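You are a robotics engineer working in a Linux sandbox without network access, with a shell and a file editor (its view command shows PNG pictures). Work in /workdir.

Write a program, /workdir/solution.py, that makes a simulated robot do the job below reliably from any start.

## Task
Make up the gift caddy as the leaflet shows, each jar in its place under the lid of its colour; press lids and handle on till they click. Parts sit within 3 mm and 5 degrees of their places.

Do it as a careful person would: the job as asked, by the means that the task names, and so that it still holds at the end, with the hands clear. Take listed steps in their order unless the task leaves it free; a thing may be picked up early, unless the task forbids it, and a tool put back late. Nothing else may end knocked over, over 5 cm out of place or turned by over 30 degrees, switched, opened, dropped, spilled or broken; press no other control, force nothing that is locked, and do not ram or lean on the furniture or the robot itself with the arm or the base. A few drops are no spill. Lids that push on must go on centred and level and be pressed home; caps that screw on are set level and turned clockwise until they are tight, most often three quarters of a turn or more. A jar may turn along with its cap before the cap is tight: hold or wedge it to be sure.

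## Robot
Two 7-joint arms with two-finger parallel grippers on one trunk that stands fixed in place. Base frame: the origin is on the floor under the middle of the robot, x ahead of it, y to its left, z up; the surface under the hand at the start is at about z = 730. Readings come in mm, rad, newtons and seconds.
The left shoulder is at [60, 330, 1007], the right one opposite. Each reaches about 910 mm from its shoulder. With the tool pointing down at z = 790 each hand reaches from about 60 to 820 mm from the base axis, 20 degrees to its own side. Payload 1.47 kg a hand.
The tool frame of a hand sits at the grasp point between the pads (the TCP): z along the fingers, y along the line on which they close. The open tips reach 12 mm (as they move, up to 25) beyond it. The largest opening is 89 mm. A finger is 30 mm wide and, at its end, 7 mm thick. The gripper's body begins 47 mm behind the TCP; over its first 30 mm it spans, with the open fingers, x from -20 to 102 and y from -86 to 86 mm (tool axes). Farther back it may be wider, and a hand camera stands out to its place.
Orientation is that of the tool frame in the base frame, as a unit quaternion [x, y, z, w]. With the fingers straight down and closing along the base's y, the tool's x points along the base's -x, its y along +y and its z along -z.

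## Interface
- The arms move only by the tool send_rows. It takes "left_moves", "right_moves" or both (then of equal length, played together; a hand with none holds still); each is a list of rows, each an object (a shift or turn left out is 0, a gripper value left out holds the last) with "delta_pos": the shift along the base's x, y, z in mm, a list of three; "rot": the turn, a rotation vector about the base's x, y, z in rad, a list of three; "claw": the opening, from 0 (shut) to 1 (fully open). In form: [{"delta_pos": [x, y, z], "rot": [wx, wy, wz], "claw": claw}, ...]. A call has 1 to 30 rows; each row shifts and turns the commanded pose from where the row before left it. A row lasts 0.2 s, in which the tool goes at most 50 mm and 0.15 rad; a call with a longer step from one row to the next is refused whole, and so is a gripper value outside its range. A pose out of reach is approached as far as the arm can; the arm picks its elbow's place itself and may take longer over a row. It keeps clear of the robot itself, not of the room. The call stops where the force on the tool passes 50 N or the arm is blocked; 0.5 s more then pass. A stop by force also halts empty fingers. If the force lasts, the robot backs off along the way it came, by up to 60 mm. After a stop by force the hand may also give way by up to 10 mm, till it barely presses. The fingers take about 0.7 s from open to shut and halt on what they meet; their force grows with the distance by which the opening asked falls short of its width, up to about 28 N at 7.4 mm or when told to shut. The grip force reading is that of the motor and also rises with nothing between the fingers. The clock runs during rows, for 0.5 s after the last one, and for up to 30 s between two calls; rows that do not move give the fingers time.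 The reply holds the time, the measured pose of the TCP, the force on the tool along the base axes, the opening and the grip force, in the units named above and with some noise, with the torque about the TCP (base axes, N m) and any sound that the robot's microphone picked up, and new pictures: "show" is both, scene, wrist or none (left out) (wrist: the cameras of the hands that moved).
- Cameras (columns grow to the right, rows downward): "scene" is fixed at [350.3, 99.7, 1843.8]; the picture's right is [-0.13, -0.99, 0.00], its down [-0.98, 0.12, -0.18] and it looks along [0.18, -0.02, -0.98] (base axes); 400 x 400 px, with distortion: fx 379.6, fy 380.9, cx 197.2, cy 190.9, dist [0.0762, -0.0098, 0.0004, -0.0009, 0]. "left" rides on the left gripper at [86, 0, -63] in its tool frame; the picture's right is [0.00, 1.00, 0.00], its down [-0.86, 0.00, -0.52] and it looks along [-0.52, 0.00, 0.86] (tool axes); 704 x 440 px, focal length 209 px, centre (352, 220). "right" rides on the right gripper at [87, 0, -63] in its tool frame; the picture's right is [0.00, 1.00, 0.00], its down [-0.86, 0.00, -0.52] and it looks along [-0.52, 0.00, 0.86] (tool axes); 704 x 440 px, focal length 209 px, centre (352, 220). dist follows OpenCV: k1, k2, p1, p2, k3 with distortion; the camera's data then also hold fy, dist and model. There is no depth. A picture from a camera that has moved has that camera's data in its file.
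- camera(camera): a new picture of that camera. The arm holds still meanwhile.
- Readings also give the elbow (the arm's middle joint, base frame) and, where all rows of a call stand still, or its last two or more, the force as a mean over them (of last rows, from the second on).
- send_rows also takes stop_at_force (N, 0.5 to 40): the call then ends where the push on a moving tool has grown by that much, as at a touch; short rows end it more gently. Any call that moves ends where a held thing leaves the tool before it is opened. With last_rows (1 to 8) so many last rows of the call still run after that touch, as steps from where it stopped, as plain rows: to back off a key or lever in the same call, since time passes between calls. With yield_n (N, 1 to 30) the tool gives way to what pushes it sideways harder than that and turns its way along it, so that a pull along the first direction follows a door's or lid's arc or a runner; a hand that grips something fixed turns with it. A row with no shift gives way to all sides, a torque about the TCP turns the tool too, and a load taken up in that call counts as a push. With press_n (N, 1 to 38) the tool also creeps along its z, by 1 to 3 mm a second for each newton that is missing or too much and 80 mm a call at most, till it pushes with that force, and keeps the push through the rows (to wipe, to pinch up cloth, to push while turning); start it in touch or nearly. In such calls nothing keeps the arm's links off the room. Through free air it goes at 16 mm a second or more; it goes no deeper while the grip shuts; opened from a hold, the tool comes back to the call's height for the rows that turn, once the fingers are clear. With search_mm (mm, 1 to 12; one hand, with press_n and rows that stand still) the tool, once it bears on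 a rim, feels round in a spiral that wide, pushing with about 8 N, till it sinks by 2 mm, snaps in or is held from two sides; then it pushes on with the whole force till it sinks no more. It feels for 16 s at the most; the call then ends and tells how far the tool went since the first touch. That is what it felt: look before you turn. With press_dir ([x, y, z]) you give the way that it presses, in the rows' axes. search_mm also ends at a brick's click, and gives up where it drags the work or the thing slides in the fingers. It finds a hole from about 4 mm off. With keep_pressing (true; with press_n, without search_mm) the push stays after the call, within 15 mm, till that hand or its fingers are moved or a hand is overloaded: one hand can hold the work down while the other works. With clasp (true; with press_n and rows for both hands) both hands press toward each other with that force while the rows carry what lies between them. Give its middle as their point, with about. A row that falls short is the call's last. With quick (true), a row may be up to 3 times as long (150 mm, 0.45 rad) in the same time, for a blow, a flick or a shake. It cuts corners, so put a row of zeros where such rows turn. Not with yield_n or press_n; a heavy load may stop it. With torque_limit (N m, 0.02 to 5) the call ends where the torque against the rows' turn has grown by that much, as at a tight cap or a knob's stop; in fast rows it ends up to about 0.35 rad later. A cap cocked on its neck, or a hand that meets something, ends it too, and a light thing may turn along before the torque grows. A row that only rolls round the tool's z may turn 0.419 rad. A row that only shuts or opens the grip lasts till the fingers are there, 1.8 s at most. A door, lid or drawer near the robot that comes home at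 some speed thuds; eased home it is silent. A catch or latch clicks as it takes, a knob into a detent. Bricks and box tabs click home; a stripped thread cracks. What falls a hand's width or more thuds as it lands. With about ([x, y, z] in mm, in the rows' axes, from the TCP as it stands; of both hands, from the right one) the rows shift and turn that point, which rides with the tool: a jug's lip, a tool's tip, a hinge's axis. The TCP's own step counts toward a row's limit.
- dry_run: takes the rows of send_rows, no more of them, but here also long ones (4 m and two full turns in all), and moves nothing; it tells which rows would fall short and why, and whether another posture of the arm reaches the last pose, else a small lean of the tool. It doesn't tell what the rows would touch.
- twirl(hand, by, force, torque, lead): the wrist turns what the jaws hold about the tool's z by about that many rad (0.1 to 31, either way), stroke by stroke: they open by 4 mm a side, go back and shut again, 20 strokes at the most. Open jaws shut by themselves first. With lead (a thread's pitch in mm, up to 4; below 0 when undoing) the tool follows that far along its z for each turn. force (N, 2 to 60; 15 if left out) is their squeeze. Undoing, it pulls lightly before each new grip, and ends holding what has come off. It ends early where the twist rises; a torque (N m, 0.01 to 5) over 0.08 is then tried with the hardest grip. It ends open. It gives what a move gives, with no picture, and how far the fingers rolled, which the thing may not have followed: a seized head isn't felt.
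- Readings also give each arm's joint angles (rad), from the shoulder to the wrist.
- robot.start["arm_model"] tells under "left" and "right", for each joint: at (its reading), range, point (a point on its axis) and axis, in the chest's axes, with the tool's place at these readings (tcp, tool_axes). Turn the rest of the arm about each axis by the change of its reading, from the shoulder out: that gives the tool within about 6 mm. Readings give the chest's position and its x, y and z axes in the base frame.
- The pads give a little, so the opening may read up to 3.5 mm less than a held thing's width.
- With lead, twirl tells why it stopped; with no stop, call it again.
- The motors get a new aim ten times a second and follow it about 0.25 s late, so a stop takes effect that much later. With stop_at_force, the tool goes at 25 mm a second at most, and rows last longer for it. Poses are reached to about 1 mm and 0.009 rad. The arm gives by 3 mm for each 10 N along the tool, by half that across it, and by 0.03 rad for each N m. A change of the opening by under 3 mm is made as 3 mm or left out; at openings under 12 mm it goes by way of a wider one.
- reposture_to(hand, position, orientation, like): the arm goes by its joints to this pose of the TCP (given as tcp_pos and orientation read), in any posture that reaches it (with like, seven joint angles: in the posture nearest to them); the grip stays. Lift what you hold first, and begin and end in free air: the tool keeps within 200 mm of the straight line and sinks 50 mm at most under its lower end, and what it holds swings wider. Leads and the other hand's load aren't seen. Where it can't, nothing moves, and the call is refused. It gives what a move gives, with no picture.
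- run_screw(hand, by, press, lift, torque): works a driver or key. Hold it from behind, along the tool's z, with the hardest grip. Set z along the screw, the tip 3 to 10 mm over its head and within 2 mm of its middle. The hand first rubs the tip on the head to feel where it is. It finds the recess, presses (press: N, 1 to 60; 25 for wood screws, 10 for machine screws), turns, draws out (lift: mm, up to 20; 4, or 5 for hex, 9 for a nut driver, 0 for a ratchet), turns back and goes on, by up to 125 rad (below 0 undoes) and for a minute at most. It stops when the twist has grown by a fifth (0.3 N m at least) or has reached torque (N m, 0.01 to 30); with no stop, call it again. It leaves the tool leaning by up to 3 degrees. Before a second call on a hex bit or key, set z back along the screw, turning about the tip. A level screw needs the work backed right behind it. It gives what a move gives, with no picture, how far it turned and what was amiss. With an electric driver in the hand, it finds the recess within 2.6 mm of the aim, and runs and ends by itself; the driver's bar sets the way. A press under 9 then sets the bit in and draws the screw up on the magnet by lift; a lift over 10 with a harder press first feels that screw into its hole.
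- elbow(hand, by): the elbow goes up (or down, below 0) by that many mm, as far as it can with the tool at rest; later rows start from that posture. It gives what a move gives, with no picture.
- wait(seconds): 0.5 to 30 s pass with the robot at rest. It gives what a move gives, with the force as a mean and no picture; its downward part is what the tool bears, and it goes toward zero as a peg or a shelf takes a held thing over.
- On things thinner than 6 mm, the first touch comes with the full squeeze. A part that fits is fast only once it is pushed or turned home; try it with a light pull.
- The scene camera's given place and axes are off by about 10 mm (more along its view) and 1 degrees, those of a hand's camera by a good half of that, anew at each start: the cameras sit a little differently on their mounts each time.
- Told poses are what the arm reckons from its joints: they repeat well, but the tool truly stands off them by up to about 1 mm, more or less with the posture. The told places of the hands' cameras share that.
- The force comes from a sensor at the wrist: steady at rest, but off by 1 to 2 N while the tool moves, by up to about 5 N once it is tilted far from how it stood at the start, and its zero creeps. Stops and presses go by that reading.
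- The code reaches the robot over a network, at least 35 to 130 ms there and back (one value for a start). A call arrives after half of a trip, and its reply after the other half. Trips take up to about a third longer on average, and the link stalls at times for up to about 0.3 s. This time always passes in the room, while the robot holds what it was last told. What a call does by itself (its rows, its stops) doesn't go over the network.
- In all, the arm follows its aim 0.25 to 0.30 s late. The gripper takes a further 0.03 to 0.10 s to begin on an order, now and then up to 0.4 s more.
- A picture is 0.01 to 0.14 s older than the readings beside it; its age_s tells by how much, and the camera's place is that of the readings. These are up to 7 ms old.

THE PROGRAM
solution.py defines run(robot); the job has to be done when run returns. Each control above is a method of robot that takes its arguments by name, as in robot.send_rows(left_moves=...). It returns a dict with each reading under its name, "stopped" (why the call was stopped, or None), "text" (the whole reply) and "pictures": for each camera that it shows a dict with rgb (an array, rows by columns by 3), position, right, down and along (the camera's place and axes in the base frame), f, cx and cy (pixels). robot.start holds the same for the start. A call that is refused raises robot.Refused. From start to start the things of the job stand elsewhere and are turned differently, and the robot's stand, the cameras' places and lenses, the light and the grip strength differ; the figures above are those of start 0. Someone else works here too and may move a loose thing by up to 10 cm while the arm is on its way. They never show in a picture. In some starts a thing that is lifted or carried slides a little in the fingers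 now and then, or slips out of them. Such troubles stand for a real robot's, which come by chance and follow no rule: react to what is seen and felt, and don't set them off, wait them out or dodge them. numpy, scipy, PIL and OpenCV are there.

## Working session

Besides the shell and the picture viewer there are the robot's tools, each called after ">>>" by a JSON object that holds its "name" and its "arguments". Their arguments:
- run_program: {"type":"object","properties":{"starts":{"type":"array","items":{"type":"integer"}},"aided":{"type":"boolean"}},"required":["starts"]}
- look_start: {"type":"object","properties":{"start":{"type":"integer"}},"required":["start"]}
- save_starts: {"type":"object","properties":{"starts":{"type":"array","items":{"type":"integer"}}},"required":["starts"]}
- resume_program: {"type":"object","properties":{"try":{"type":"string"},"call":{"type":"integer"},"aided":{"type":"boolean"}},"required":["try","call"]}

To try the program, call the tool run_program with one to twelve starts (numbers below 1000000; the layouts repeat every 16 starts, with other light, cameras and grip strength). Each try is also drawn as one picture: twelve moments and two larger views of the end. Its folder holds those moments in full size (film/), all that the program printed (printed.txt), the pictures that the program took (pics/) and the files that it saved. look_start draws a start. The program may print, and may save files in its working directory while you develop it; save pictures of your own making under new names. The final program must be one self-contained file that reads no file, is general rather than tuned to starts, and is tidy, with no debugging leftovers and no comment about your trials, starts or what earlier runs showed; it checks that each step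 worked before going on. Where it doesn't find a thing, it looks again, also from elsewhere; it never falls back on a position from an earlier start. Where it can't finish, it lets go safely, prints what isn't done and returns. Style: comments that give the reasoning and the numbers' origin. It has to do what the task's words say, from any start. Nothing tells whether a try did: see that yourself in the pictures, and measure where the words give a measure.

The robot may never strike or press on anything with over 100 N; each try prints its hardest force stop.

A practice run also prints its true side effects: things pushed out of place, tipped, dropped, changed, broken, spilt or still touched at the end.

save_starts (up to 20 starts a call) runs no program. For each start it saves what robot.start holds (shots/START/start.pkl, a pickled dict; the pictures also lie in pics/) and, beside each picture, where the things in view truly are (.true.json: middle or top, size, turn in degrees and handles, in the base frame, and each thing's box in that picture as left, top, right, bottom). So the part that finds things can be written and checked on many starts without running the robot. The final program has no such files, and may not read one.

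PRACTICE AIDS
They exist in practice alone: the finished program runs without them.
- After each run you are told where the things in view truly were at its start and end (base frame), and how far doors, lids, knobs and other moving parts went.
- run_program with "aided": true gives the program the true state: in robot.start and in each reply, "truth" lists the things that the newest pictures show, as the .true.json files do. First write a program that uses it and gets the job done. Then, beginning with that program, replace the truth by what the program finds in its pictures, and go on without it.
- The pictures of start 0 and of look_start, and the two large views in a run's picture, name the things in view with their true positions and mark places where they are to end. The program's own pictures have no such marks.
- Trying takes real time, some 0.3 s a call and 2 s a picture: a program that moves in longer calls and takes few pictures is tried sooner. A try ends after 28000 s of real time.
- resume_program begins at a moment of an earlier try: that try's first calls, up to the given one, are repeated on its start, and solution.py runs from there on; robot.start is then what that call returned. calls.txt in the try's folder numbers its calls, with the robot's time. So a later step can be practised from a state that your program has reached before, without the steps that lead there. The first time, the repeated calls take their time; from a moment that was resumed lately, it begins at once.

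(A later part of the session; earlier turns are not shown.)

```bash
cd /workdir && cat src/90_job*
```

```text
# ---------------------------------------------------------------- the job

class Job(Table):

    # ------------------------------------------------------------ getting about

    def way_to(self, arm, goal, then=(), like=None, styles=None):
        """An empty hand rather swings, which also sets its posture. A full one rather goes straight,
        and if it can, high enough for a load that slides."""
        obstacles = self.obstacles(arm)
        ways = (route(arm, arm.joints, arm.pose, goal, arm.skin(slide), obstacles, swings, then, like)
                for slide in ((SLIDE, 0) if arm.load else (0,)) for swings in styles or (not arm.load, bool(arm.load)))
        return next(filter(None, ways), None)

    def travel(self, arm, way):
        if not way:
            raise Trouble(f"the {arm.side} hand has no clear way")
        if not way.swings:
            arm.move(*way.up, *way.down)
        elif arm.move(*way.up) and arm.swing(way.down[0], way.joints):
            arm.move(*way.down[1:])
        elif not arm.stopped:
            # The robot has refused the swing.
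            arm.move(way.up[0])
            return self.travel(arm, self.way_to(arm, way.down[-1], way.then, styles=[False]))
        if arm.load:
            self.check_hold(arm)
        if arm.stopped or steps_between(arm.pose, way.down[-1], 12) > 1:
            raise Trouble(f"the {arm.side} hand didn't get there: {arm.stopped or 'out of reach'}")

    def retire(self, arm):
        """Takes an arm to its resting place. Where there is no way, the other arm goes first, and
        then this one goes by some place high over the table."""
        if arm.is_resting():
            return
        way = self.way_to(arm, arm.rest)
        for mover, via in [(arm.partner, arm.partner.rest)] + [(arm, T) for T in overviews(arm)]:
            detour = not way and self.way_to(mover, via)
            if detour:
                self.travel(mover, detour)
                way = self.way_to(arm, arm.rest)
        self.travel(arm, way)

    def visit(self, arm, poses):
        """Takes the empty hand to the first of the poses that it can get to, and looks. If it is
        stopped on the way, it does without that look rather than try the same way again."""
        obstacles = self.obstacles(arm)
        ways = (self.way_to(arm, T) for T in poses
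                if arm.reaches(T) and clearance(carry(T, hand_skin(89)), obstacles) > 25)
        try:
            self.travel(arm, next(filter(None, ways), None))
        except Trouble:
            return []
        arm.grip(WIDE_OPEN)
        return [self.look(arm)]

    def watch(self, arm, thing):
        """Has the free hand look at what the other one holds, from beside its fingers."""
        T, blind = thing.pose, arm.partner.hand() + self.solids(thing)
        points = carry(T, thing.kind.shape.edges[::6, :3])
        target = points.mean(axis=0) - 25 * UP

        def merit(tool):
            eye = carry(tool, CAMERA_AT)
            seen = ~np.any([solid.hides(eye, points) for solid in blind], axis=0)
            face_on = abs(unit(target - eye) @ thing.parent.pose[:3, 1])
            # Best is a near view of its face, from high enough to see into the caddy as well.
            return seen.mean() * (0.3 + face_on) / np.linalg.norm(target - eye) * (eye[2] - TABLE) ** 0.5

        bearings = arm.bearing(target) + np.arange(-60, 61, 15)
        poses = [outlook(target, *how) for how in itertools.product(bearings, (35, 45, 55), (230, 290))]
        return self.visit(arm, sorted(poses, key=merit, reverse=True))

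    def lookouts(self, place):
        """The hands that are free to look at a place, the nearer one first."""
        free = [arm for arm in self.arms if not arm.load]
        return sorted(free, key=lambda arm: np.linalg.norm(place - arm.linkage.shoulder))

    def tour(self, arm, stops):
        """The views from some stops, each a list of poses to choose from."""
        if not arm.partner.load:
            self.retire(arm.partner)
        return [view for poses in stops for view in self.visit(arm, poses)]

    def search_at(self, thing, T, looks=2):
        """The sightings of a thing from three sides of where it is thought to be. One that lies off
        to the side counts half, and is followed up."""
        place = carry(T, thing.kind.shape.middle)
        arm = self.lookouts(place)[0]
        views = self.tour(arm, [outlooks(arm, place, aside) for aside in (0, -50, 50)])
        if not views:
            return []
        plan = Plan(views, place[:2] - 250, place[:2] + 250)
        # What falls may have pushed its neighbours away.
        for part in self.jars + self.lids:
            if (part is not thing and not part.parent and np.linalg.norm(part.pose[:3, 3] - place) < 220
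                    and self.fitted(part, views, dict(x=4, y=4))[1] < FAINT):
                for merit, moved in self.locate(part, plan, thing):
                    if merit > SURE:
                        part.lay(moved)
        found = self.locate(thing, plan)
        for merit, T in found:
            if looks > 1 and np.linalg.norm((carry(T, thing.kind.shape.middle) - place)[:2]) > 40:
                return [(merit / 2, T)] + self.search_at(thing, T, looks - 1)
        return found

    def find_again(self, thing):
        """Searches for a thing at its last place; while it shows at best faintly, also from all over
        the table. Only what can roll gets farther than 250 mm: someone moves a thing by 100 mm at most."""
        dbg("find again", thing.name)
        found = self.search_at(thing, thing.pose)
        where = WHOLE_TOP if thing.upright_kind.is_round else (thing.pose[:2, 3] - 250, thing.pose[:2, 3] + 250)
        for arm in self.lookouts(thing.pose[:3, 3]):
            if not any(merit > SURE for merit, _ in found):
                views = self.tour(arm, [[T] for T in overviews(arm)])
                for merit, T in self.locate(thing, Plan(views, *where)) if views else ():
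                    found += [(merit / 2, T)] + self.search_at(thing, T)
        merit, T = max(found, key=lambda seen: seen[0], default=(0, None))
        if merit < SURE / 2:
            raise Trouble(f"can't find the {thing.name}")
        if thing in (self.caddy, self.card):
            # What tells its front from its back may be hidden now, but it hasn't been turned right round.
            T = min(T, T @ thing.kind.flip, key=lambda T: np.linalg.norm(turn_between(thing.pose, T)))
        thing.lay(T)
        dbg("found", thing.name, round(tilt_of(thing.pose)), thing.pose[:3, 3].round(), truth=(thing, thing.pose))

    # ------------------------------------------------------------ taking and leaving

    def check_hold(self, arm):
        thing = arm.load
        if arm.opening < 0.5 * thing.kind.width:
            # The arm stops about half a second after a thing has left it.
            place = thing.pose[:2, 3] + np.clip((thing.origin - thing.pose)[:2, 3], -70, 70)
            thing.lay(pose((*place, thing.origin[2, 3]), thing.pose[:3, :3]))
            arm.load, thing.lost = None, True
            raise Trouble(f"the {thing.name} slipped out of the fingers")

    def choose(self, thing, start, goals, arms=None, kind=None):
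        """How a thing is most easily taken at the start and put at one of the goals; None if it
        can't be. In a tight spot a round thing is also tried from the sides between the usual ones."""
        kind, arms = kind or thing.kind, arms or [arm for arm in self.arms if not arm.load]
        asides = (0, 5, -5) if kind.is_round else (0,)
        return next(filter(None, (self.best_choice(thing, kind, arms, start, goals, aside) for aside in asides)), None)

    def best_choice(self, thing, kind, arms, start, goals, aside):
        options = []
        poses = [T @ standing(0, 0, 0, aside) @ turn for T in kind.as_gripped(start) for turn in kind.turns]
        goals = [goal @ turn for goal in goals for turn in kind.turns]
        for arm in arms:
            # The other arm will go out of the way, unless it still holds the thing.
            before, after = (self.obstacles(arm, thing, other_rests=rests) for rests in (not arm.partner.load, True))
            for grasp in kind.grasps:
                takes = [(cost, T) for cost, T in easiest(arm, poses, grasp, kind.gaps[0], before, 3)
                         if can_close(T @ grasp, kind, before)]
                puts = takes and easiest(arm, goals, grasp, kind.gaps[1], after, 3)
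                # A grasp is the safer the deeper, the nearer the middle and the more square-on it is.
                risk = np.linalg.norm(grasp[:3, 3]) / 8 + 40 * (1 - np.abs(grasp[:3, 1]).max())
                options += [(a + b + risk + np.linalg.norm(turn_between(A, B)) / 2, arm, before, after, grasp, A, B)
                            for a, A in takes for b, B in puts]
        for cost, arm, before, after, grasp, A, B in sorted(options, key=lambda option: option[0])[:12]:
            above, over = backed(A @ grasp, RISE), raised(B @ grasp, RISE)
            loaded = np.vstack([hand_skin(kind.width), carry(inverse(grasp), kind.shape.skin)])
            # Either the arm begins in a usual posture, or in that which leads to one at the goal.
            backward = (way[-1] for q in itertools.islice(arm.linkage.postures(over), 1)
                        for way in [straight(arm, q, over, above)] if way)
            empty = hand_skin(kind.gaps[0])
            for joints in itertools.chain(itertools.islice(arm.linkage.postures(above), 2), backward):
                if (route(arm, joints, above, over, loaded, after, False, [B @ grasp]) and
                        route(arm, arm.rest_joints, arm.rest, above, empty, before, True, [A @ grasp], joints)):
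                    dbg(f"{thing.name}: {arm.side} cost {cost:.1f} tilt {180 - tilt_of(A @ grasp):.0f} x {grasp[0, 3]:.0f}",
                        f"yaw {yaw_of(A @ grasp):.0f} -> {yaw_of(B @ grasp):.0f}", joints)
                    return Choice(arm, kind, grasp, inverse(start) @ A, joints, B)
        return None

    def free_spots(self, thing, rests, count):
        """A thing's poses on some bare places with room for the fingers, the handiest first."""
        spots = np.array(list(itertools.product(range(400, 701, 30), range(-270, 391, 30), [TABLE + 8])))
        solids, skin = self.solids(thing) + self.ground[:1], thing.kind.shape.skin
        room = np.min([solid.distance(spots) for solid in solids], axis=0)
        # Half way to the caddy both arms are likely to reach it.
        aim = (thing.pose + 2 * self.caddy.pose)[:3, 3] / 3 * (0.75, 1, 1)
        poses = ([standing(x, y, TABLE) @ rest for rest in rests]
                 for x, y, _ in sorted(spots[room > 62], key=lambda spot: np.linalg.norm(spot - aim)))
        fitting = ([T for T in group if thing.upright_kind.is_round or clearance(carry(T, skin), solids) > 20]
                   for group in poses)
        return sum(itertools.islice(filter(None, fitting), 0, 3 * count, 3), [])

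    def move_aside(self, thing, suits):
        """Sets a loose thing down on a bare spot that suits; tells whether there was a way."""
        stays_put = thing.kind.is_round or thing.kind.lies is not None
        grips = [thing.kind, thing.kind.spare] * (stays_put and not thing.parent)
        for grip, goal in itertools.product(filter(None, grips), self.free_spots(thing, thing.kind.rests, 10)):
            choice = self.choose(thing, thing.pose, [goal], kind=grip)
            if choice and suits(choice.goal):
                dbg("aside", thing.name)
                self.take(thing, choice)
                self.set_down(choice.arm, [choice.goal])
                return True
        return False

    def strokes(self, thing, gain):
        """The directions (degrees) in which a drag would give a thing that much more room, or bring it
        in from afar; the best first, each with the points on the thing where it may begin."""
        points, others = carry(thing.pose, thing.kind.shape.skin[:, :3]), self.solids(thing) + self.ground[:1]

        def merit(shift):
            gaps = np.min([solid.distance(points + shift) for solid in others], axis=0)
            return gaps.clip(max=30).mean() + 3 * min(0, gaps.min()) - 0.3 * max(0, (points + shift)[:, 0].mean() - 700)

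        along = thing.pose[:3, 2 if thing in self.jars else 0]
        yaws = np.degrees(np.arctan2(along[1], along[0])) + np.arange(0, 360, 20)
        merits = {yaw: np.mean([merit(far * spin(UP, yaw) @ X) for far in np.linspace(DRAG / 5, DRAG, 5)]) - merit(0)
                  for yaw in yaws if all(abs(wrapped(yaw - other)) > 30 for other in thing.futile)}
        middle = carry(thing.pose, thing.kind.paint[:, :3].mean(axis=0))
        for yaw, aside in itertools.product(sorted(merits, key=merits.get, reverse=True)[:5], (0, 12, -12)):
            # A jar rolls half as far as the tips go, so they begin a little behind its top.
            above = middle + spin(UP, yaw) @ (-10, aside, 50)
            depth = 100 * min(solid.entry(above, [above - 100 * UP])[0] for solid in thing.solids())
            if depth < 100 and merits[yaw] > gain:
                yield yaw, above - depth * UP

    def drag(self, thing, gain):
        """Presses the shut fingertips on a thing that lies, and draws it some way over the table.
        Tells whether there was a way with such a gain."""
        if thing.parent or thing.kind is JARS or not thing.colour:
            return False
        for (yaw, spot), lean, arm in itertools.product(self.strokes(thing, gain), (0, 15, 30, 45, 58, 68), self.arms):
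            shift, obstacles = DRAG * spin(UP, yaw) @ X, self.obstacles(arm, thing, other_rests=True)
            starts = [fingertips_on(spot, tool_axes(yaw + turn, lean)) for turn in range(0, 360, 30)]
            for _, T in easiest(arm, starts, pose(), 0, obstacles, 7):
                if all(easiest(arm, [shifted(T, share * shift)], pose(), 0, obstacles, 1) for share in (0.5, 1)):
                    dbg("  drag", arm.side, T[:3, 3], shift, lean, round(yaw_of(T)))
                    was, thing.lost = thing.pose, True
                    self.retire(arm.partner)
                    arm.grip(0)
                    self.travel(arm, self.way_to(arm, backed(T, RISE), [T, shifted(T, shift)]))
                    if not arm.move(raised(T, 10), raised(T, -22), step=5, guard=3):
                        dbg("   touch", (arm.pose - T)[:3, 3], arm.force - arm.idle_force)
                        arm.wipe(shift)
                        dbg("   wiped", (arm.pose - T)[:3, 3], arm.force - arm.idle_force)
                    arm.move(backed(arm.pose, RISE), step=15)
                    thing.put(shifted(was, shift))
                    self.find_again(thing)
                    thing.futile = thing.futile + [yaw] if steps_between(was, thing.pose, 12) == 1 else []
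                    return True
        return False

    def make_room(self, thing):
        """Does what it can to give the fingers room at a thing, and tells whether it could. A short
< truncated lines 252-484 >
...d(arm)
        dbg("  lowered", (thing.pose - goal)[:3, 3], arm.force - arm.idle_force, bool(arm.stopped))
        return (thing.pose - goal)[2, 3]

    def line_up(self, arm, goal, *heights):
        thing = arm.load
        arm.move(*[raised(goal, height) @ inverse(thing.local) for height in heights], step=5, guard=4)
        self.check_hold(arm)

    def feel_in(self, arm, seat, offsets, height, enough):
        """Lowers the load from some height toward its seat and, as long as it lands on a rim, again at
        each of some offsets. Tells whether it has come down to within enough mm."""
        for goal in [seat] + [seat @ offset for offset in offsets]:
            self.line_up(arm, goal, height)
            if arm.stopped:
                break
            if self.lower(arm, goal) < enough:
                return True
            self.line_up(arm, goal, height)
        return False

    # ------------------------------------------------------------ the steps

    def seat_of(self, thing):
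        """The pose in which the hand lets a thing go at its place."""
        T = raised(self.caddy.pose @ thing.seat, CARD_FALL * (thing is self.card))
        return pose(T[:3, 3]) if thing.upright_kind.is_round else T

    def is_seated(self, part):
        """Whether a flat part stands in its slot, or a jar anywhere in its cell."""
        kind, seat = part.upright_kind, self.caddy.pose @ part.seat
        corners = list(itertools.product((-kind.half, kind.half), [0], (0, 40)))
        miss = min(np.linalg.norm(carry(part.pose - seat @ turn, corners), axis=1).max() for turn in kind.turns)
        return miss < (12 if kind is JARS else 5) and kind not in (LIDS, HANDLES)

    def turn_caddy(self, home):
        """Takes the caddy and sets it down near its home, facing the robot as nearly as one
        hand can manage. The handle goes in most easily with the caddy at -8 degrees."""
        caddy = self.caddy
        left = abs(wrapped(yaw_of(caddy.pose) + 8))
        stages = 0, -16, 8, -24, 16, 24, -156, 156, -164, 164
        yaws = [-8] + [yaw for yaw in stages if abs(wrapped(yaw + 8)) < left - 5]
        for yaw, shift in itertools.product(yaws, itertools.product((-15, -30, 0), (0, 15, -15, 30))):
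            goal = standing(*(home + shift), TABLE, yaw)
            clear = clearance(carry(goal, CADDY.skin), self.solids(caddy) + self.ground[:1]) > 10
            choice = clear and self.choose(caddy, caddy.pose, [goal])
            if choice:
                dbg("caddy goal", shift, yaw)
                self.take(caddy, choice)
                return self.set_down(choice.arm, [goal])
        raise Trouble("no hand can turn the caddy")

    def face_caddy(self):
        """Sets the empty caddy anew if its pocket faces away, where no hand could slot the card in,
        or if the handle, which takes the longest reach, could not be brought to it with a little to
        spare. So far out an arm barely spans half a turn, so it may go by stages."""
        home = self.caddy.pose[:2, 3]
        for _ in range(3):
            nudged = self.caddy.pose @ standing(4, 0, 0, 2)
            if abs(yaw_of(nudged)) < 30 and self.choose(self.handle, self.handle.pose, [nudged @ self.handle.seat]):
                return
            self.persist(self.turn_caddy, home)

    def put_jar(self, arm, jar):
        turn, _ = self.bring(arm, FLOOR + JAR_HEIGHT)
        seat = self.seat_of(jar) @ turn
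        self.line_up(arm, seat, (jar.pose - seat)[2, 3] - 3, 8)
        if arm.stopped or self.lower(arm, seat) > 8:
            raise Trouble(f"the {jar.name} doesn't go into its cell")
        self.let_go(arm, self.caddy)
        jar.put(pose((*jar.pose[:2, 3], TABLE + FLOOR)), self.caddy)
        self.confirm(jar, [arm], dict(x=8, y=8))

    def put_lid(self, arm, lid):
        jar = self.jars[self.lids.index(lid)]
        turn, views = self.bring(arm, LIDS_TOP, back=60)
        self.refit(jar, views, dict(x=8, y=8))
        home = pose(jar.pose[:3, 3] + LID_HOME * UP) @ turn
        self.line_up(arm, home, (lid.pose - home)[2, 3] - 2)
        # A lid that has slid over the neck stops 2 mm short of home, one on the neck's rim 10 mm. It has
        # 2 mm of play; a blurred picture may be off by up to 4 mm, mostly along the view.
        offsets = [pose(spin(UP, yaw) @ (2.7, 0, 0)) for yaw in (180, 120, -120, 60, -60, 0)]
        if arm.stopped or not self.feel_in(arm, home, offsets, 16, 6.5):
            raise Trouble(f"the {lid.name} caught on the jar's rim")
        clicked, grip = arm.press(22, 7), arm.pose
        self.let_go(arm, self.caddy)
        lid.put(pose((*lid.pose[:2, 3], home[2, 3])), self.caddy)
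        if not clicked:
            self.push_home(arm, lid, LID_HEIGHT)
        self.centre(arm, lid, grip)
        jar.put(raised(lid.pose, -LID_HOME), self.caddy)

    def centre(self, arm, lid, grip):
        """A jar has 7 mm of play in its cell, so it is shifted by its closed lid till it stands in
        the middle. Lid and caddy are measured in one picture, and the hand returns to the very
        pose that it gripped in; that way the camera's own errors drop out."""
        for tries_left in range(3, -1, -1):
            arm.move(raised(grip, RISE))
            left_at, views = lid.pose, [self.look(arm)]
            # The lid has just gone on, so the caddy is there, however faintly it shows from so near.
            seen = self.refit(self.caddy, views, dict(x=5, y=5, yaw=2), 5) and self.refit(lid, views, dict(x=9, y=9))
            miss, sprung = ((T - lid.pose)[:3, 3] * (1, 1, 0) for T in (self.seat_of(lid), left_at))
            dbg("  miss", miss, seen, truth=(lid, self.seat_of(lid)))
            if not seen or np.linalg.norm(miss) < 1.3 or not tries_left:
                break
            if np.linalg.norm(sprung) > 3:
                grip = shifted(grip, -sprung)
            if arm.move(raised(grip, RISE - 10), grip, step=5, guard=4):
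                arm.grip(0)
                grip = shifted(arm.pose, miss)
                arm.move(raised(arm.pose, 4), raised(grip, 4), grip, step=3, guard=12)
                lid.put(shifted(lid.pose, miss), self.caddy)
                grip = arm.pose
                arm.grip(LIDS.gaps[1])
        if np.linalg.norm(miss) > 3:
            print(f"The {lid.name} stands {np.linalg.norm(miss):.0f} mm off its place.")

    def put_flat(self, arm, part):
        """Slots in a divider or the card. Each is only 2 or 3 mm shorter than its slot, so one
        corner goes in first, a little inside; that end is then laid against the slot's end, drawn
        back by the play, and the other end let down. The card also slides down the caddy's wall."""
        is_card = part is self.card
        mouth, play = (POCKET_TOP - POCKET_FLOOR - CARD_FALL, 1.5) if is_card else (RIM - FLOOR, 1.0)
        turn, _ = self.bring(arm, LIDS_TOP if is_card else RIM)
        seat, end = self.seat_of(part) @ turn, -np.sign(part.local[0, 0])
        slope = np.degrees(5.5 / part.kind.half)    # 11 mm between the two corners

        def at(along, height, tipped=1, across=2 * is_card):
            tip = swung(Y, end * slope * tipped, end * part.kind.half * X)
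            return seat @ pose((end * along, across, height)) @ tip @ inverse(part.local)

        clear = (part.pose - seat)[2, 3] - 3
        entered = arm.move(at(-2.5, clear, 1, -5 * is_card), at(-2.5, mouth + 6, 1, -5 * is_card), step=5, guard=4)
        entered = entered and arm.move(at(-2.5, mouth + 5), at(-2.5, mouth - 7), step=2, guard=6)
        dbg("  entered", entered, (inverse(seat) @ part.pose)[:3, 3], arm.force - arm.idle_force)
        if entered:
            arm.move(at(play + 1.5, mouth - 7), step=2, guard=6)
            dbg("  flush", (inverse(seat) @ part.pose)[:3, 3], arm.force - arm.idle_force, bool(arm.stopped))
            seat = shifted(seat, seat[:3, 0] * end * 1.5)
            arm.move(at(0, mouth - 7), at(0, mouth - 7, 0), step=2, guard=6)
            dbg("  level", (inverse(seat) @ part.pose)[:3, 3], arm.force - arm.idle_force, bool(arm.stopped))
        # The fingers go no less deep if the card seems to have slid in them, lest it be let go above its pocket.
        slid = is_card * max(0, (inverse(part.local) - CARDS.grasps[0])[2, 3])
        if not entered or self.lower(arm, raised(seat, -slid), guard=8) > 5:
            raise Trouble(f"the {part.name} doesn't go into its slot")
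        self.let_go(arm, self.caddy)
        part.local = part.seat @ turn
        self.confirm(part, [arm, arm.partner], SLOTTED)
        part.local = part.seat @ turn

    def nudge_card(self):
        """Pushes the foot of a card that stands on the pocket against the caddy, so that it drops in;
        a grip at its top would tip it off. The shut fingers pass 4 mm above the pocket."""
        card = self.card
        seat, level = self.caddy.pose @ card.seat, POCKET_TOP - POCKET_FLOOR + 4
        for arm, lean in itertools.product(self.lookouts(seat[:3, 3]), (0, 8)):
            before, against = (seat @ pose((y - PAD_WIDTH / 2) * Y) @ pinch(0, level, 90, lean, 0) for y in (-15, 2))
            if easiest(arm, [before], pose(), 0, self.obstacles(arm, other_rests=True), 1):
                self.retire(arm.partner)
                arm.grip(0)
                self.travel(arm, self.way_to(arm, backed(before, RISE), [before, against]))
                arm.move(before, against, step=3, guard=4)
                dbg("  nudged", (inverse(seat) @ (arm.pose - against))[:3, 3], arm.force - arm.idle_force)
                arm.move(before, backed(before, RISE), step=15)
                card.local, card.parent = card.seat, self.caddy
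                return self.confirm(card, [arm], SLOTTED)
        raise Impasse("the card stands on its pocket")

    def put_handle(self, arm, handle):
        turn, _ = self.bring(arm, SOCKET_TOP)
        seat = self.seat_of(handle) @ turn
        self.line_up(arm, seat, (handle.pose - seat)[2, 3] - 3)
        # The sockets leave each leg 1 mm of play; 0.6 degrees shift a leg about as far as the other offsets.
        steps = (1.4, 0, 0, 0), (0, 1.4, 0, 0), (0, 0, 0, 0.6)
        offsets = [standing(*np.multiply(sign, step)) for step in steps for sign in (1, -1)]
        if not self.feel_in(arm, seat, offsets, SOCKET_TOP - HANDLE_HOME + 6, 8):
            raise Trouble("the handle doesn't go into its sockets")
        clicked = arm.press(22, 5)
        self.let_go(arm, self.caddy)
        handle.put(seat, self.caddy)
        if not clicked:
            self.push_home(arm, handle, BAR + 8)

    def push_home(self, arm, thing, top):
        """Presses on the middle of a thing's top with the shut fingertips, for a catch that takes
        more than the pads' friction passes on."""
        for lean in (0, 6, 12):
            touch = fingertips_on(carry(thing.pose, top * UP), arm.pose[:3, :3] @ spin(Y, lean))
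            if arm.reaches(raised(touch, 15)):
                break
        arm.grip(0)
        arm.move(raised(touch, 15), raised(touch, -4), step=3, guard=4)
        dbg("  tips on", (arm.pose - touch)[:3, 3], arm.force - arm.idle_force)
        clicked = arm.press(38, 8)
        arm.move(raised(touch, RISE - 20))
        arm.grip(thing.kind.gaps[1])
        if not clicked:
            raise Trouble(f"the {thing.name} didn't click")

    def install(self, part):
        put = (self.put_jar if part in self.jars else self.put_lid if part in self.lids
               else self.put_handle if part is self.handle else self.put_flat)
        if not part.parent and self.is_seated(part):
            # It was out of sight for a while, or has fallen into its place.
            part.put(pose((*part.pose[:2, 3], TABLE + part.seat[2, 3]), part.pose[:3, :3]), self.caddy)
        elif part is self.card and np.linalg.norm((part.pose - self.caddy.pose @ part.seat @ PERCHED)[:3, 3]) < 8:
            self.nudge_card()
        else:
            self.fetch(part)
            put(part.parent, part)
        part.done = True

    def regroup(self, keep):
        """Gets ready for another try. A jar or lid is set down, to be gripped anew, unless it is the
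        one to keep and has failed only once in this grip; a divider, which won't stay standing, after
        three failures. Then all that has gone astray is looked for."""
        for arm in self.arms:
            thing = arm.load
            if thing:
                self.check_hold(arm)
            if (thing in self.jars + self.lids and (thing not in keep or thing.kind.righted or arm.mishaps > 1)
                    or thing in self.dividers and arm.mishaps > 2):
                rests = thing.kind.righted if thing.kind.righted and arm.mishaps < 2 else thing.kind.rests
                self.set_down(arm, self.free_spots(thing, rests, 4))
        for thing in [self.caddy] + self.parts:
            if thing.lost:
                self.find_again(thing)

    def persist(self, step, *how):
        """Tries a step up to ten times."""
        for tries_left in range(9, -1, -1):
            try:
                self.regroup(how)
                return step(*how)
            except Trouble as trouble:
                dbg("TROUBLE", trouble)
                if not tries_left or isinstance(trouble, Impasse):
                    raise
                print(f"Trying again: {trouble}.")
                for arm in self.arms:
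                    if arm.load:
                        arm.mishaps += 1
                        arm.move(raised(arm.pose, 25), step=10, guard=10)

    def stand_down(self):
        """Puts what a hand still holds back where it came from, or else on a bare spot, or at worst on
        whatever is right under it. Then takes both hands away."""
        for arm in self.arms:
            thing = arm.load
            for spots in ([thing.origin], self.free_spots(thing, thing.kind.rests, 10), []) if thing else ():
                with contextlib.suppress(Trouble, self.robot.Refused):
                    if arm.load:
                        below = raised(thing.pose, TABLE - carry(thing.pose, thing.kind.shape.skin)[:, 2].min())
                        self.lower(arm, self.hover(arm, spots, 25) if spots else below)
                        self.let_go(arm, None)
            with contextlib.suppress(Trouble, self.robot.Refused):
                self.retire(arm)

    def run(self):
        try:
            self.survey()
            self.face_caddy()
            for part in self.parts:
                if not part.done:
                    self.persist(self.install, part)
        except Exception as trouble:
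            # Whatever has gone wrong, the hands still have to let go safely.
            dbg("STOPPED", __import__("traceback").format_exc())
            print(f"Stopped: {trouble}. Not in place: {', '.join(part.name for part in self.parts if not part.done)}.")
        self.stand_down()


def run(robot):
    Job(robot).run()
```

```bash
cd /workdir && sed -n 250,486p src/90_job*
```

```text
    def make_room(self, thing):
        """Does what it can to give the fingers room at a thing, and tells whether it could. A short
        divider may go in before its twin; the nearest jar or lid can go to a bare spot."""
        skin = carry(thing.pose, thing.kind.shape.skin)
        loose = [part for part in self.parts if part is not thing and not part.parent]
        gaps = {part: clearance(skin, part.solids(), 90) for part in loose}
        near = sorted((part for part in gaps if gaps[part] < 90), key=gaps.get)
        for part in near:
            if part.kind is thing.upright_kind is SHORT and gaps[part] < 40 and self.to_place(part, part.pose):
                self.install(part)
                return True
        moves = (self.move_aside(part, lambda T: clearance(skin, part.kind.shape.at(T), 100) == 100) for part in near)
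        # At the last, a drag that runs into something on its way may still shift it to a better spot.
        return self.drag(thing, 3) or any(moves) or self.drag(thing, -30)

    def take_by(self, thing, method, failure):
        """Takes a thing by the choice that the method gives for its pose. Where there is none, the
        thing is first set down where there is one, or else its neighbours are taken away."""
        for _ in range(16):
            choice = method(thing.pose)
            if choice:
                self.take(thing, choice)
                return choice
            if thing.parent in self.arms or not (self.move_aside(thing, method) or self.make_room(thing)):
                break
        raise Impasse(failure)

    def set_upright(self, thing):
        """Takes up a thing that has fallen over. A jar or lid is set on a bare spot, turned as far as
        one grip can turn it. Anything else stays in the hand: pinched by its top if that still
        leans on something, or else as it lies, for the other hand to take it over."""
        failure = f"no hand can set the {thing.name} upright"
        if thing.kind.righted:
            choice = self.take_by(
                thing, lambda start: self.choose(thing, start, self.free_spots(thing, thing.kind.righted, 3)), failure)
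            return self.set_down(choice.arm, [choice.goal])
        givers = [arm for arm in self.arms if self.to_place(thing, MEETINGS[0], [arm.partner])]

        def choices(start):
            if tilt_of(start) < 66:
                yield self.to_place(thing, start)
            for arm in givers:
                # The longer end has to point to the other hand.
                grasps = [grasp for grasp in thing.kind.grasps if grasp[0, 3] * arm.sign > 0]
                yield self.choose(thing, start, MEETINGS, [arm], dataclasses.replace(thing.kind, grasps=grasps))

        self.take_by(thing, lambda start: next(filter(None, choices(start)), None), failure)

    def offer(self, thing):
        """Holds a thing upright in mid-air so that the other hand can take it, and has that one look."""
        giver, grasp = thing.parent, inverse(thing.local)
        self.retire(giver.partner)
        for _, goal in easiest(giver, MEETINGS, grasp, thing.kind.width, self.obstacles(giver), 12):
            way = self.way_to(giver, goal @ grasp)
            if way:
                self.travel(giver, way)
                if self.to_place(thing, thing.pose):
                    break
        self.refit(thing, [self.look(giver)] + self.watch(giver.partner, thing), TUMBLING)

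    def to_place(self, thing, start, arms=None):
        return self.choose(thing, start, [self.seat_of(thing)], arms, thing.upright_kind)

    def fetch(self, thing):
        """Takes a thing so that it can go to its place."""
        for _ in range(6):
            held, upright = thing.parent in self.arms, thing.kind is thing.upright_kind
            if held and upright:
                return
            if held:
                self.offer(thing)
            if held or upright:
                failure = f"no hand can take the {thing.name} to its place"
                self.take_by(thing, functools.partial(self.to_place, thing), failure)
            else:
                self.set_upright(thing)
        raise Trouble(f"the {thing.name} doesn't stay upright")

    def set_down(self, arm, spots):
        """Puts the load on the table, at the easiest of some spots."""
        thing = arm.load
        spot = self.hover(arm, spots, 30)
        # It may be stopped so high because it hangs by the very tips. Their opening shows that, or a second stop.
        if self.lower(arm, spot) > SLIDE and abs(arm.opening - thing.kind.width) < 7 and not arm.hindered:
            arm.hindered = True
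            self.fixtures.append(cylinder(30, 0, SLIDE).placed(standing(*thing.pose[:2, 3], TABLE)))
            raise Trouble(f"something is in the way of the {thing.name}")
        self.let_go(arm, None)
        thing.lay(pose((*thing.pose[:2, 3], spot[2, 3]), spot[:3, :3]))
        thing.lost = not self.refit(thing, [self.look(arm)], dict(x=8, y=8, yaw=3))
        if thing.lost:
            self.find_again(thing)

    def take(self, thing, choice):
        arm, kind, grasp, turn, giver = choice.arm, choice.kind, choice.grasp, choice.turn, choice.arm.partner
        if not giver.load:
            self.retire(giver)
        arm.grip(kind.gaps[0])
        T = thing.pose @ turn @ grasp
        approach = functools.partial(self.way_to, arm, backed(T, RISE), [T], choice.joints)
        way = approach(styles=[True])
        if not way:
            self.retire(arm)
        self.travel(arm, way or approach())
        spans = dict(x=8, y=8) if kind.is_round else dict(x=8, y=6, yaw=2)
        if not self.refit(thing, [self.look(arm)], spans) and not giver.load:
            thing.lost = True
            raise Trouble(f"the {thing.name} has been moved")
        T, above = thing.pose @ turn @ grasp, arm.pose
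        arrived = arm.move(backed(T, RISE - 5), backed(T, -kind.sink), step=5, guard=4) or (arm.pose - T)[2, 3] < 2
        if arrived:
            arm.grip(0)
        if not arrived or abs(arm.opening - kind.width) > min(3.5, kind.width / 2):
            dbg("  no grip", arm.opening, arm.stopped, (T - arm.pose)[:3, 3])
            arm.grip(kind.gaps[0])
            arm.move(above)
            # After a second mishap it may well not be where the last picture suggested.
            thing.lost, arm.mishaps = arm.mishaps > 0 and not giver.load, arm.mishaps + 1
            raise Trouble(f"the fingers missed the {thing.name}")
        # The pads centre it between them and square it up; along them it stays where it stood.
        slip = (inverse(arm.pose) @ T)[:3, 3] * (1, 0, 1)
        thing.origin, given_gap = thing.origin if giver.load else thing.pose, thing.kind.gaps[1]
        thing.parent, thing.local, thing.kind = arm, pose(slip) @ inverse(grasp), kind
        arm.load, arm.clicked, arm.hindered, arm.mishaps = thing, False, False, 0
        dbg("  gripped", arm.opening, slip, arm.force - arm.idle_force)
        if giver.load:
            # It draws back along its fingers till they are clear, and then level.
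            giver.load, clear = None, giver.pose @ pose(-20 * UP)
            giver.grip(given_gap)
            giver.move(clear, shifted(clear, -70 * unit(clear[:3, 2] * (1, 1, 0))), step=15)
            self.retire(giver)
        elif not kind.is_round and not arm.move(backed(arm.pose, 15), step=5, guard=20):
            dbg("  stuck", arm.force - arm.idle_force)
            self.check_hold(arm)
            self.let_go(arm, None)
            raise Trouble(f"the {thing.name} sticks in its stand")

    def let_go(self, arm, parent):
        thing = arm.load
        thing.put(thing.pose, parent)
        arm.load = None
        arm.grip(thing.kind.gaps[1])
        arm.move(backed(arm.pose, RISE), step=15)

    def hover(self, arm, goals, height, back=0):
        """Brings the load to that height above the easiest of some goals and, if wished, a little
        back so that it hides less. Gives that goal, turned as it suits the arm."""
        thing, obstacles = arm.load, self.obstacles(arm)
        grasp, kind = inverse(thing.local), thing.kind
        # Tips that have sunk to the table in taking it will meet the table first again.
        poses = [raised(goal, kind.sink) @ turn for goal in goals for turn in kind.turns]
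        puts = easiest(arm, poses, grasp, kind.gaps[1], obstacles, 24, spare=0)
        for _, T in sorted(puts, key=lambda put: put[0] + np.linalg.norm(turn_between(thing.pose, put[1])) / 2):
            above = drawn_in(arm, shifted(T, height * UP - back * T[:3, 0]) @ grasp)
            way = clearance(carry(above, arm.skin()), obstacles) > 0 and self.way_to(arm, above, [T @ grasp])
            if way:
                self.travel(arm, way)
                return raised(T, -kind.sink)
        if arm.partner.load or arm.partner.is_resting():
            raise Trouble(f"the {thing.name} can't be brought to its place")
        # The other hand has come to look, and may be in the way.
        self.retire(arm.partner)
        return self.hover(arm, goals, height, back)

    def bring(self, arm, clear_of, back=0):
        """Brings the load over its place, clear of things of that height, and looks. Gives the turn
        in which it is to go in, and the views."""
        seat = self.seat_of(arm.load)
        return inverse(seat) @ self.hover(arm, [seat], TABLE + clear_of + HOVER - seat[2, 3], back), self.sight(arm)

    def in_hand(self, arm, views):
        """The load's pose as the views show it, and whether it has slid between the pads. That
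        counts only where it fits the pictures clearly better than the grasp as it was made, and
        leaves some of the load between them."""
        thing, is_round = arm.load, arm.load.kind.is_round
        pads = arm.pose @ pose((0, 0, tip_length(thing.kind.width) - 8))
        kept = self.fitted(thing, views, dict(x=3, z=4, pitch=3), pads)
        guesses = [raised(thing.pose, -by) for by in np.linspace(0, SLIDE, 3)]
        if arm.mishaps and not is_round:
            # What has caught on something may also have been pushed along or turned.
            guesses += [pads @ pose(x * X, spin(Y, pitch)) @ inverse(pads) @ thing.pose
                        for x, pitch in itertools.product((-12, 0, 12), repeat=2)]
        fits = (self.fitted(thing, views, dict(x=7, z=7, pitch=7), pads, T) for T in guesses)
        between = carry(arm.pose, pad_points(thing.kind.width))
        held = [(T, support) for T, support in fits if clearance(between, thing.kind.shape.at(T)) <= 0]
        slid = max(held, key=lambda pair: pair[1], default=kept)
        has_slid = slid[1] > max(kept[1] + (0.12 if is_round else 0.04), 0.6 * SURE)
        dbg("  in hand", len(views), round(kept[1], 2), round(slid[1], 2), "SLID" * has_slid, (slid[0] - thing.pose)[:3, 3], truth=(thing, thing.pose))
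        return (slid if has_slid else kept)[0], has_slid

    def sight(self, arm):
        """Looks where the caddy is now and how the load sits in the fingers. Gives the views.

        The hand's own camera sees a flat part edge-on and tells depth to only 3 mm. So the other
        hand comes to look from the side, but for a jar or lid that has had no mishap and shows no slide."""
        thing, views = arm.load, [self.look(arm)]
        doubted = arm.mishaps or not thing.kind.is_round
        if doubted or self.in_hand(arm, views)[1]:
            views += self.watch(arm.partner, thing)
            T, has_slid = self.in_hand(arm, views)
            thing.put(T if has_slid or doubted else thing.pose, arm)
            dbg("  held", truth=(thing, thing.pose))
        if thing is self.handle:
            self.refit(thing, views, dict(x=1, y=1, z=1, roll=0.5, pitch=0.5, yaw=0.5))
        known, spans = self.caddy.pose, dict(x=8, y=8, yaw=3)
        if not self.refit(self.caddy, views, spans):
            # Either it has been moved, or the light is poor.
            self.find_again(self.caddy)
            if steps_between(known, self.caddy.pose, 10) > 1:
                raise Trouble("the caddy has been moved")
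            self.caddy.put(self.fitted(self.caddy, views, spans)[0])
        return views

    def confirm(self, part, hands, spans):
        """Checks that a part sits in the caddy as it was meant to; in doubt also from another side.
        The pictures tell its height to about 3 mm."""
        meant, views = part.local, [self.look(hand) for hand in hands]
        for aside in (None, -30 * hands[0].sign):
            part.local = meant
            if aside:
                views += self.tour(hands[0], [outlooks(hands[0], part.pose[:3, 3], aside)])
            self.refit(self.caddy, views, dict(x=5, y=5, yaw=2))
            for _, T in self.at_pocket(views) if part is self.card else ():
                part.put(T, self.caddy)
            seen = self.refit(part, views, spans)
            if seen and carry(part.local - meant, part.kind.shape.skin)[:, 2].max() < 5:
                return
        part.lost = not seen
        raise Trouble(f"the {part.name} doesn't sit right")

    def lower(self, arm, goal, guard=4):
        """Moves the load to a pose, gently, and tells how far above it the load has stopped."""
        thing = arm.load
        arm.move(raised(goal, -1.5) @ inverse(thing.local), step=3, guard=guard)
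        self.check_hold(arm)
        dbg("  lowered", (thing.pose - goal)[:3, 3], arm.force - arm.idle_force, bool(arm.stopped))
        return (thing.pose - goal)[2, 3]
```

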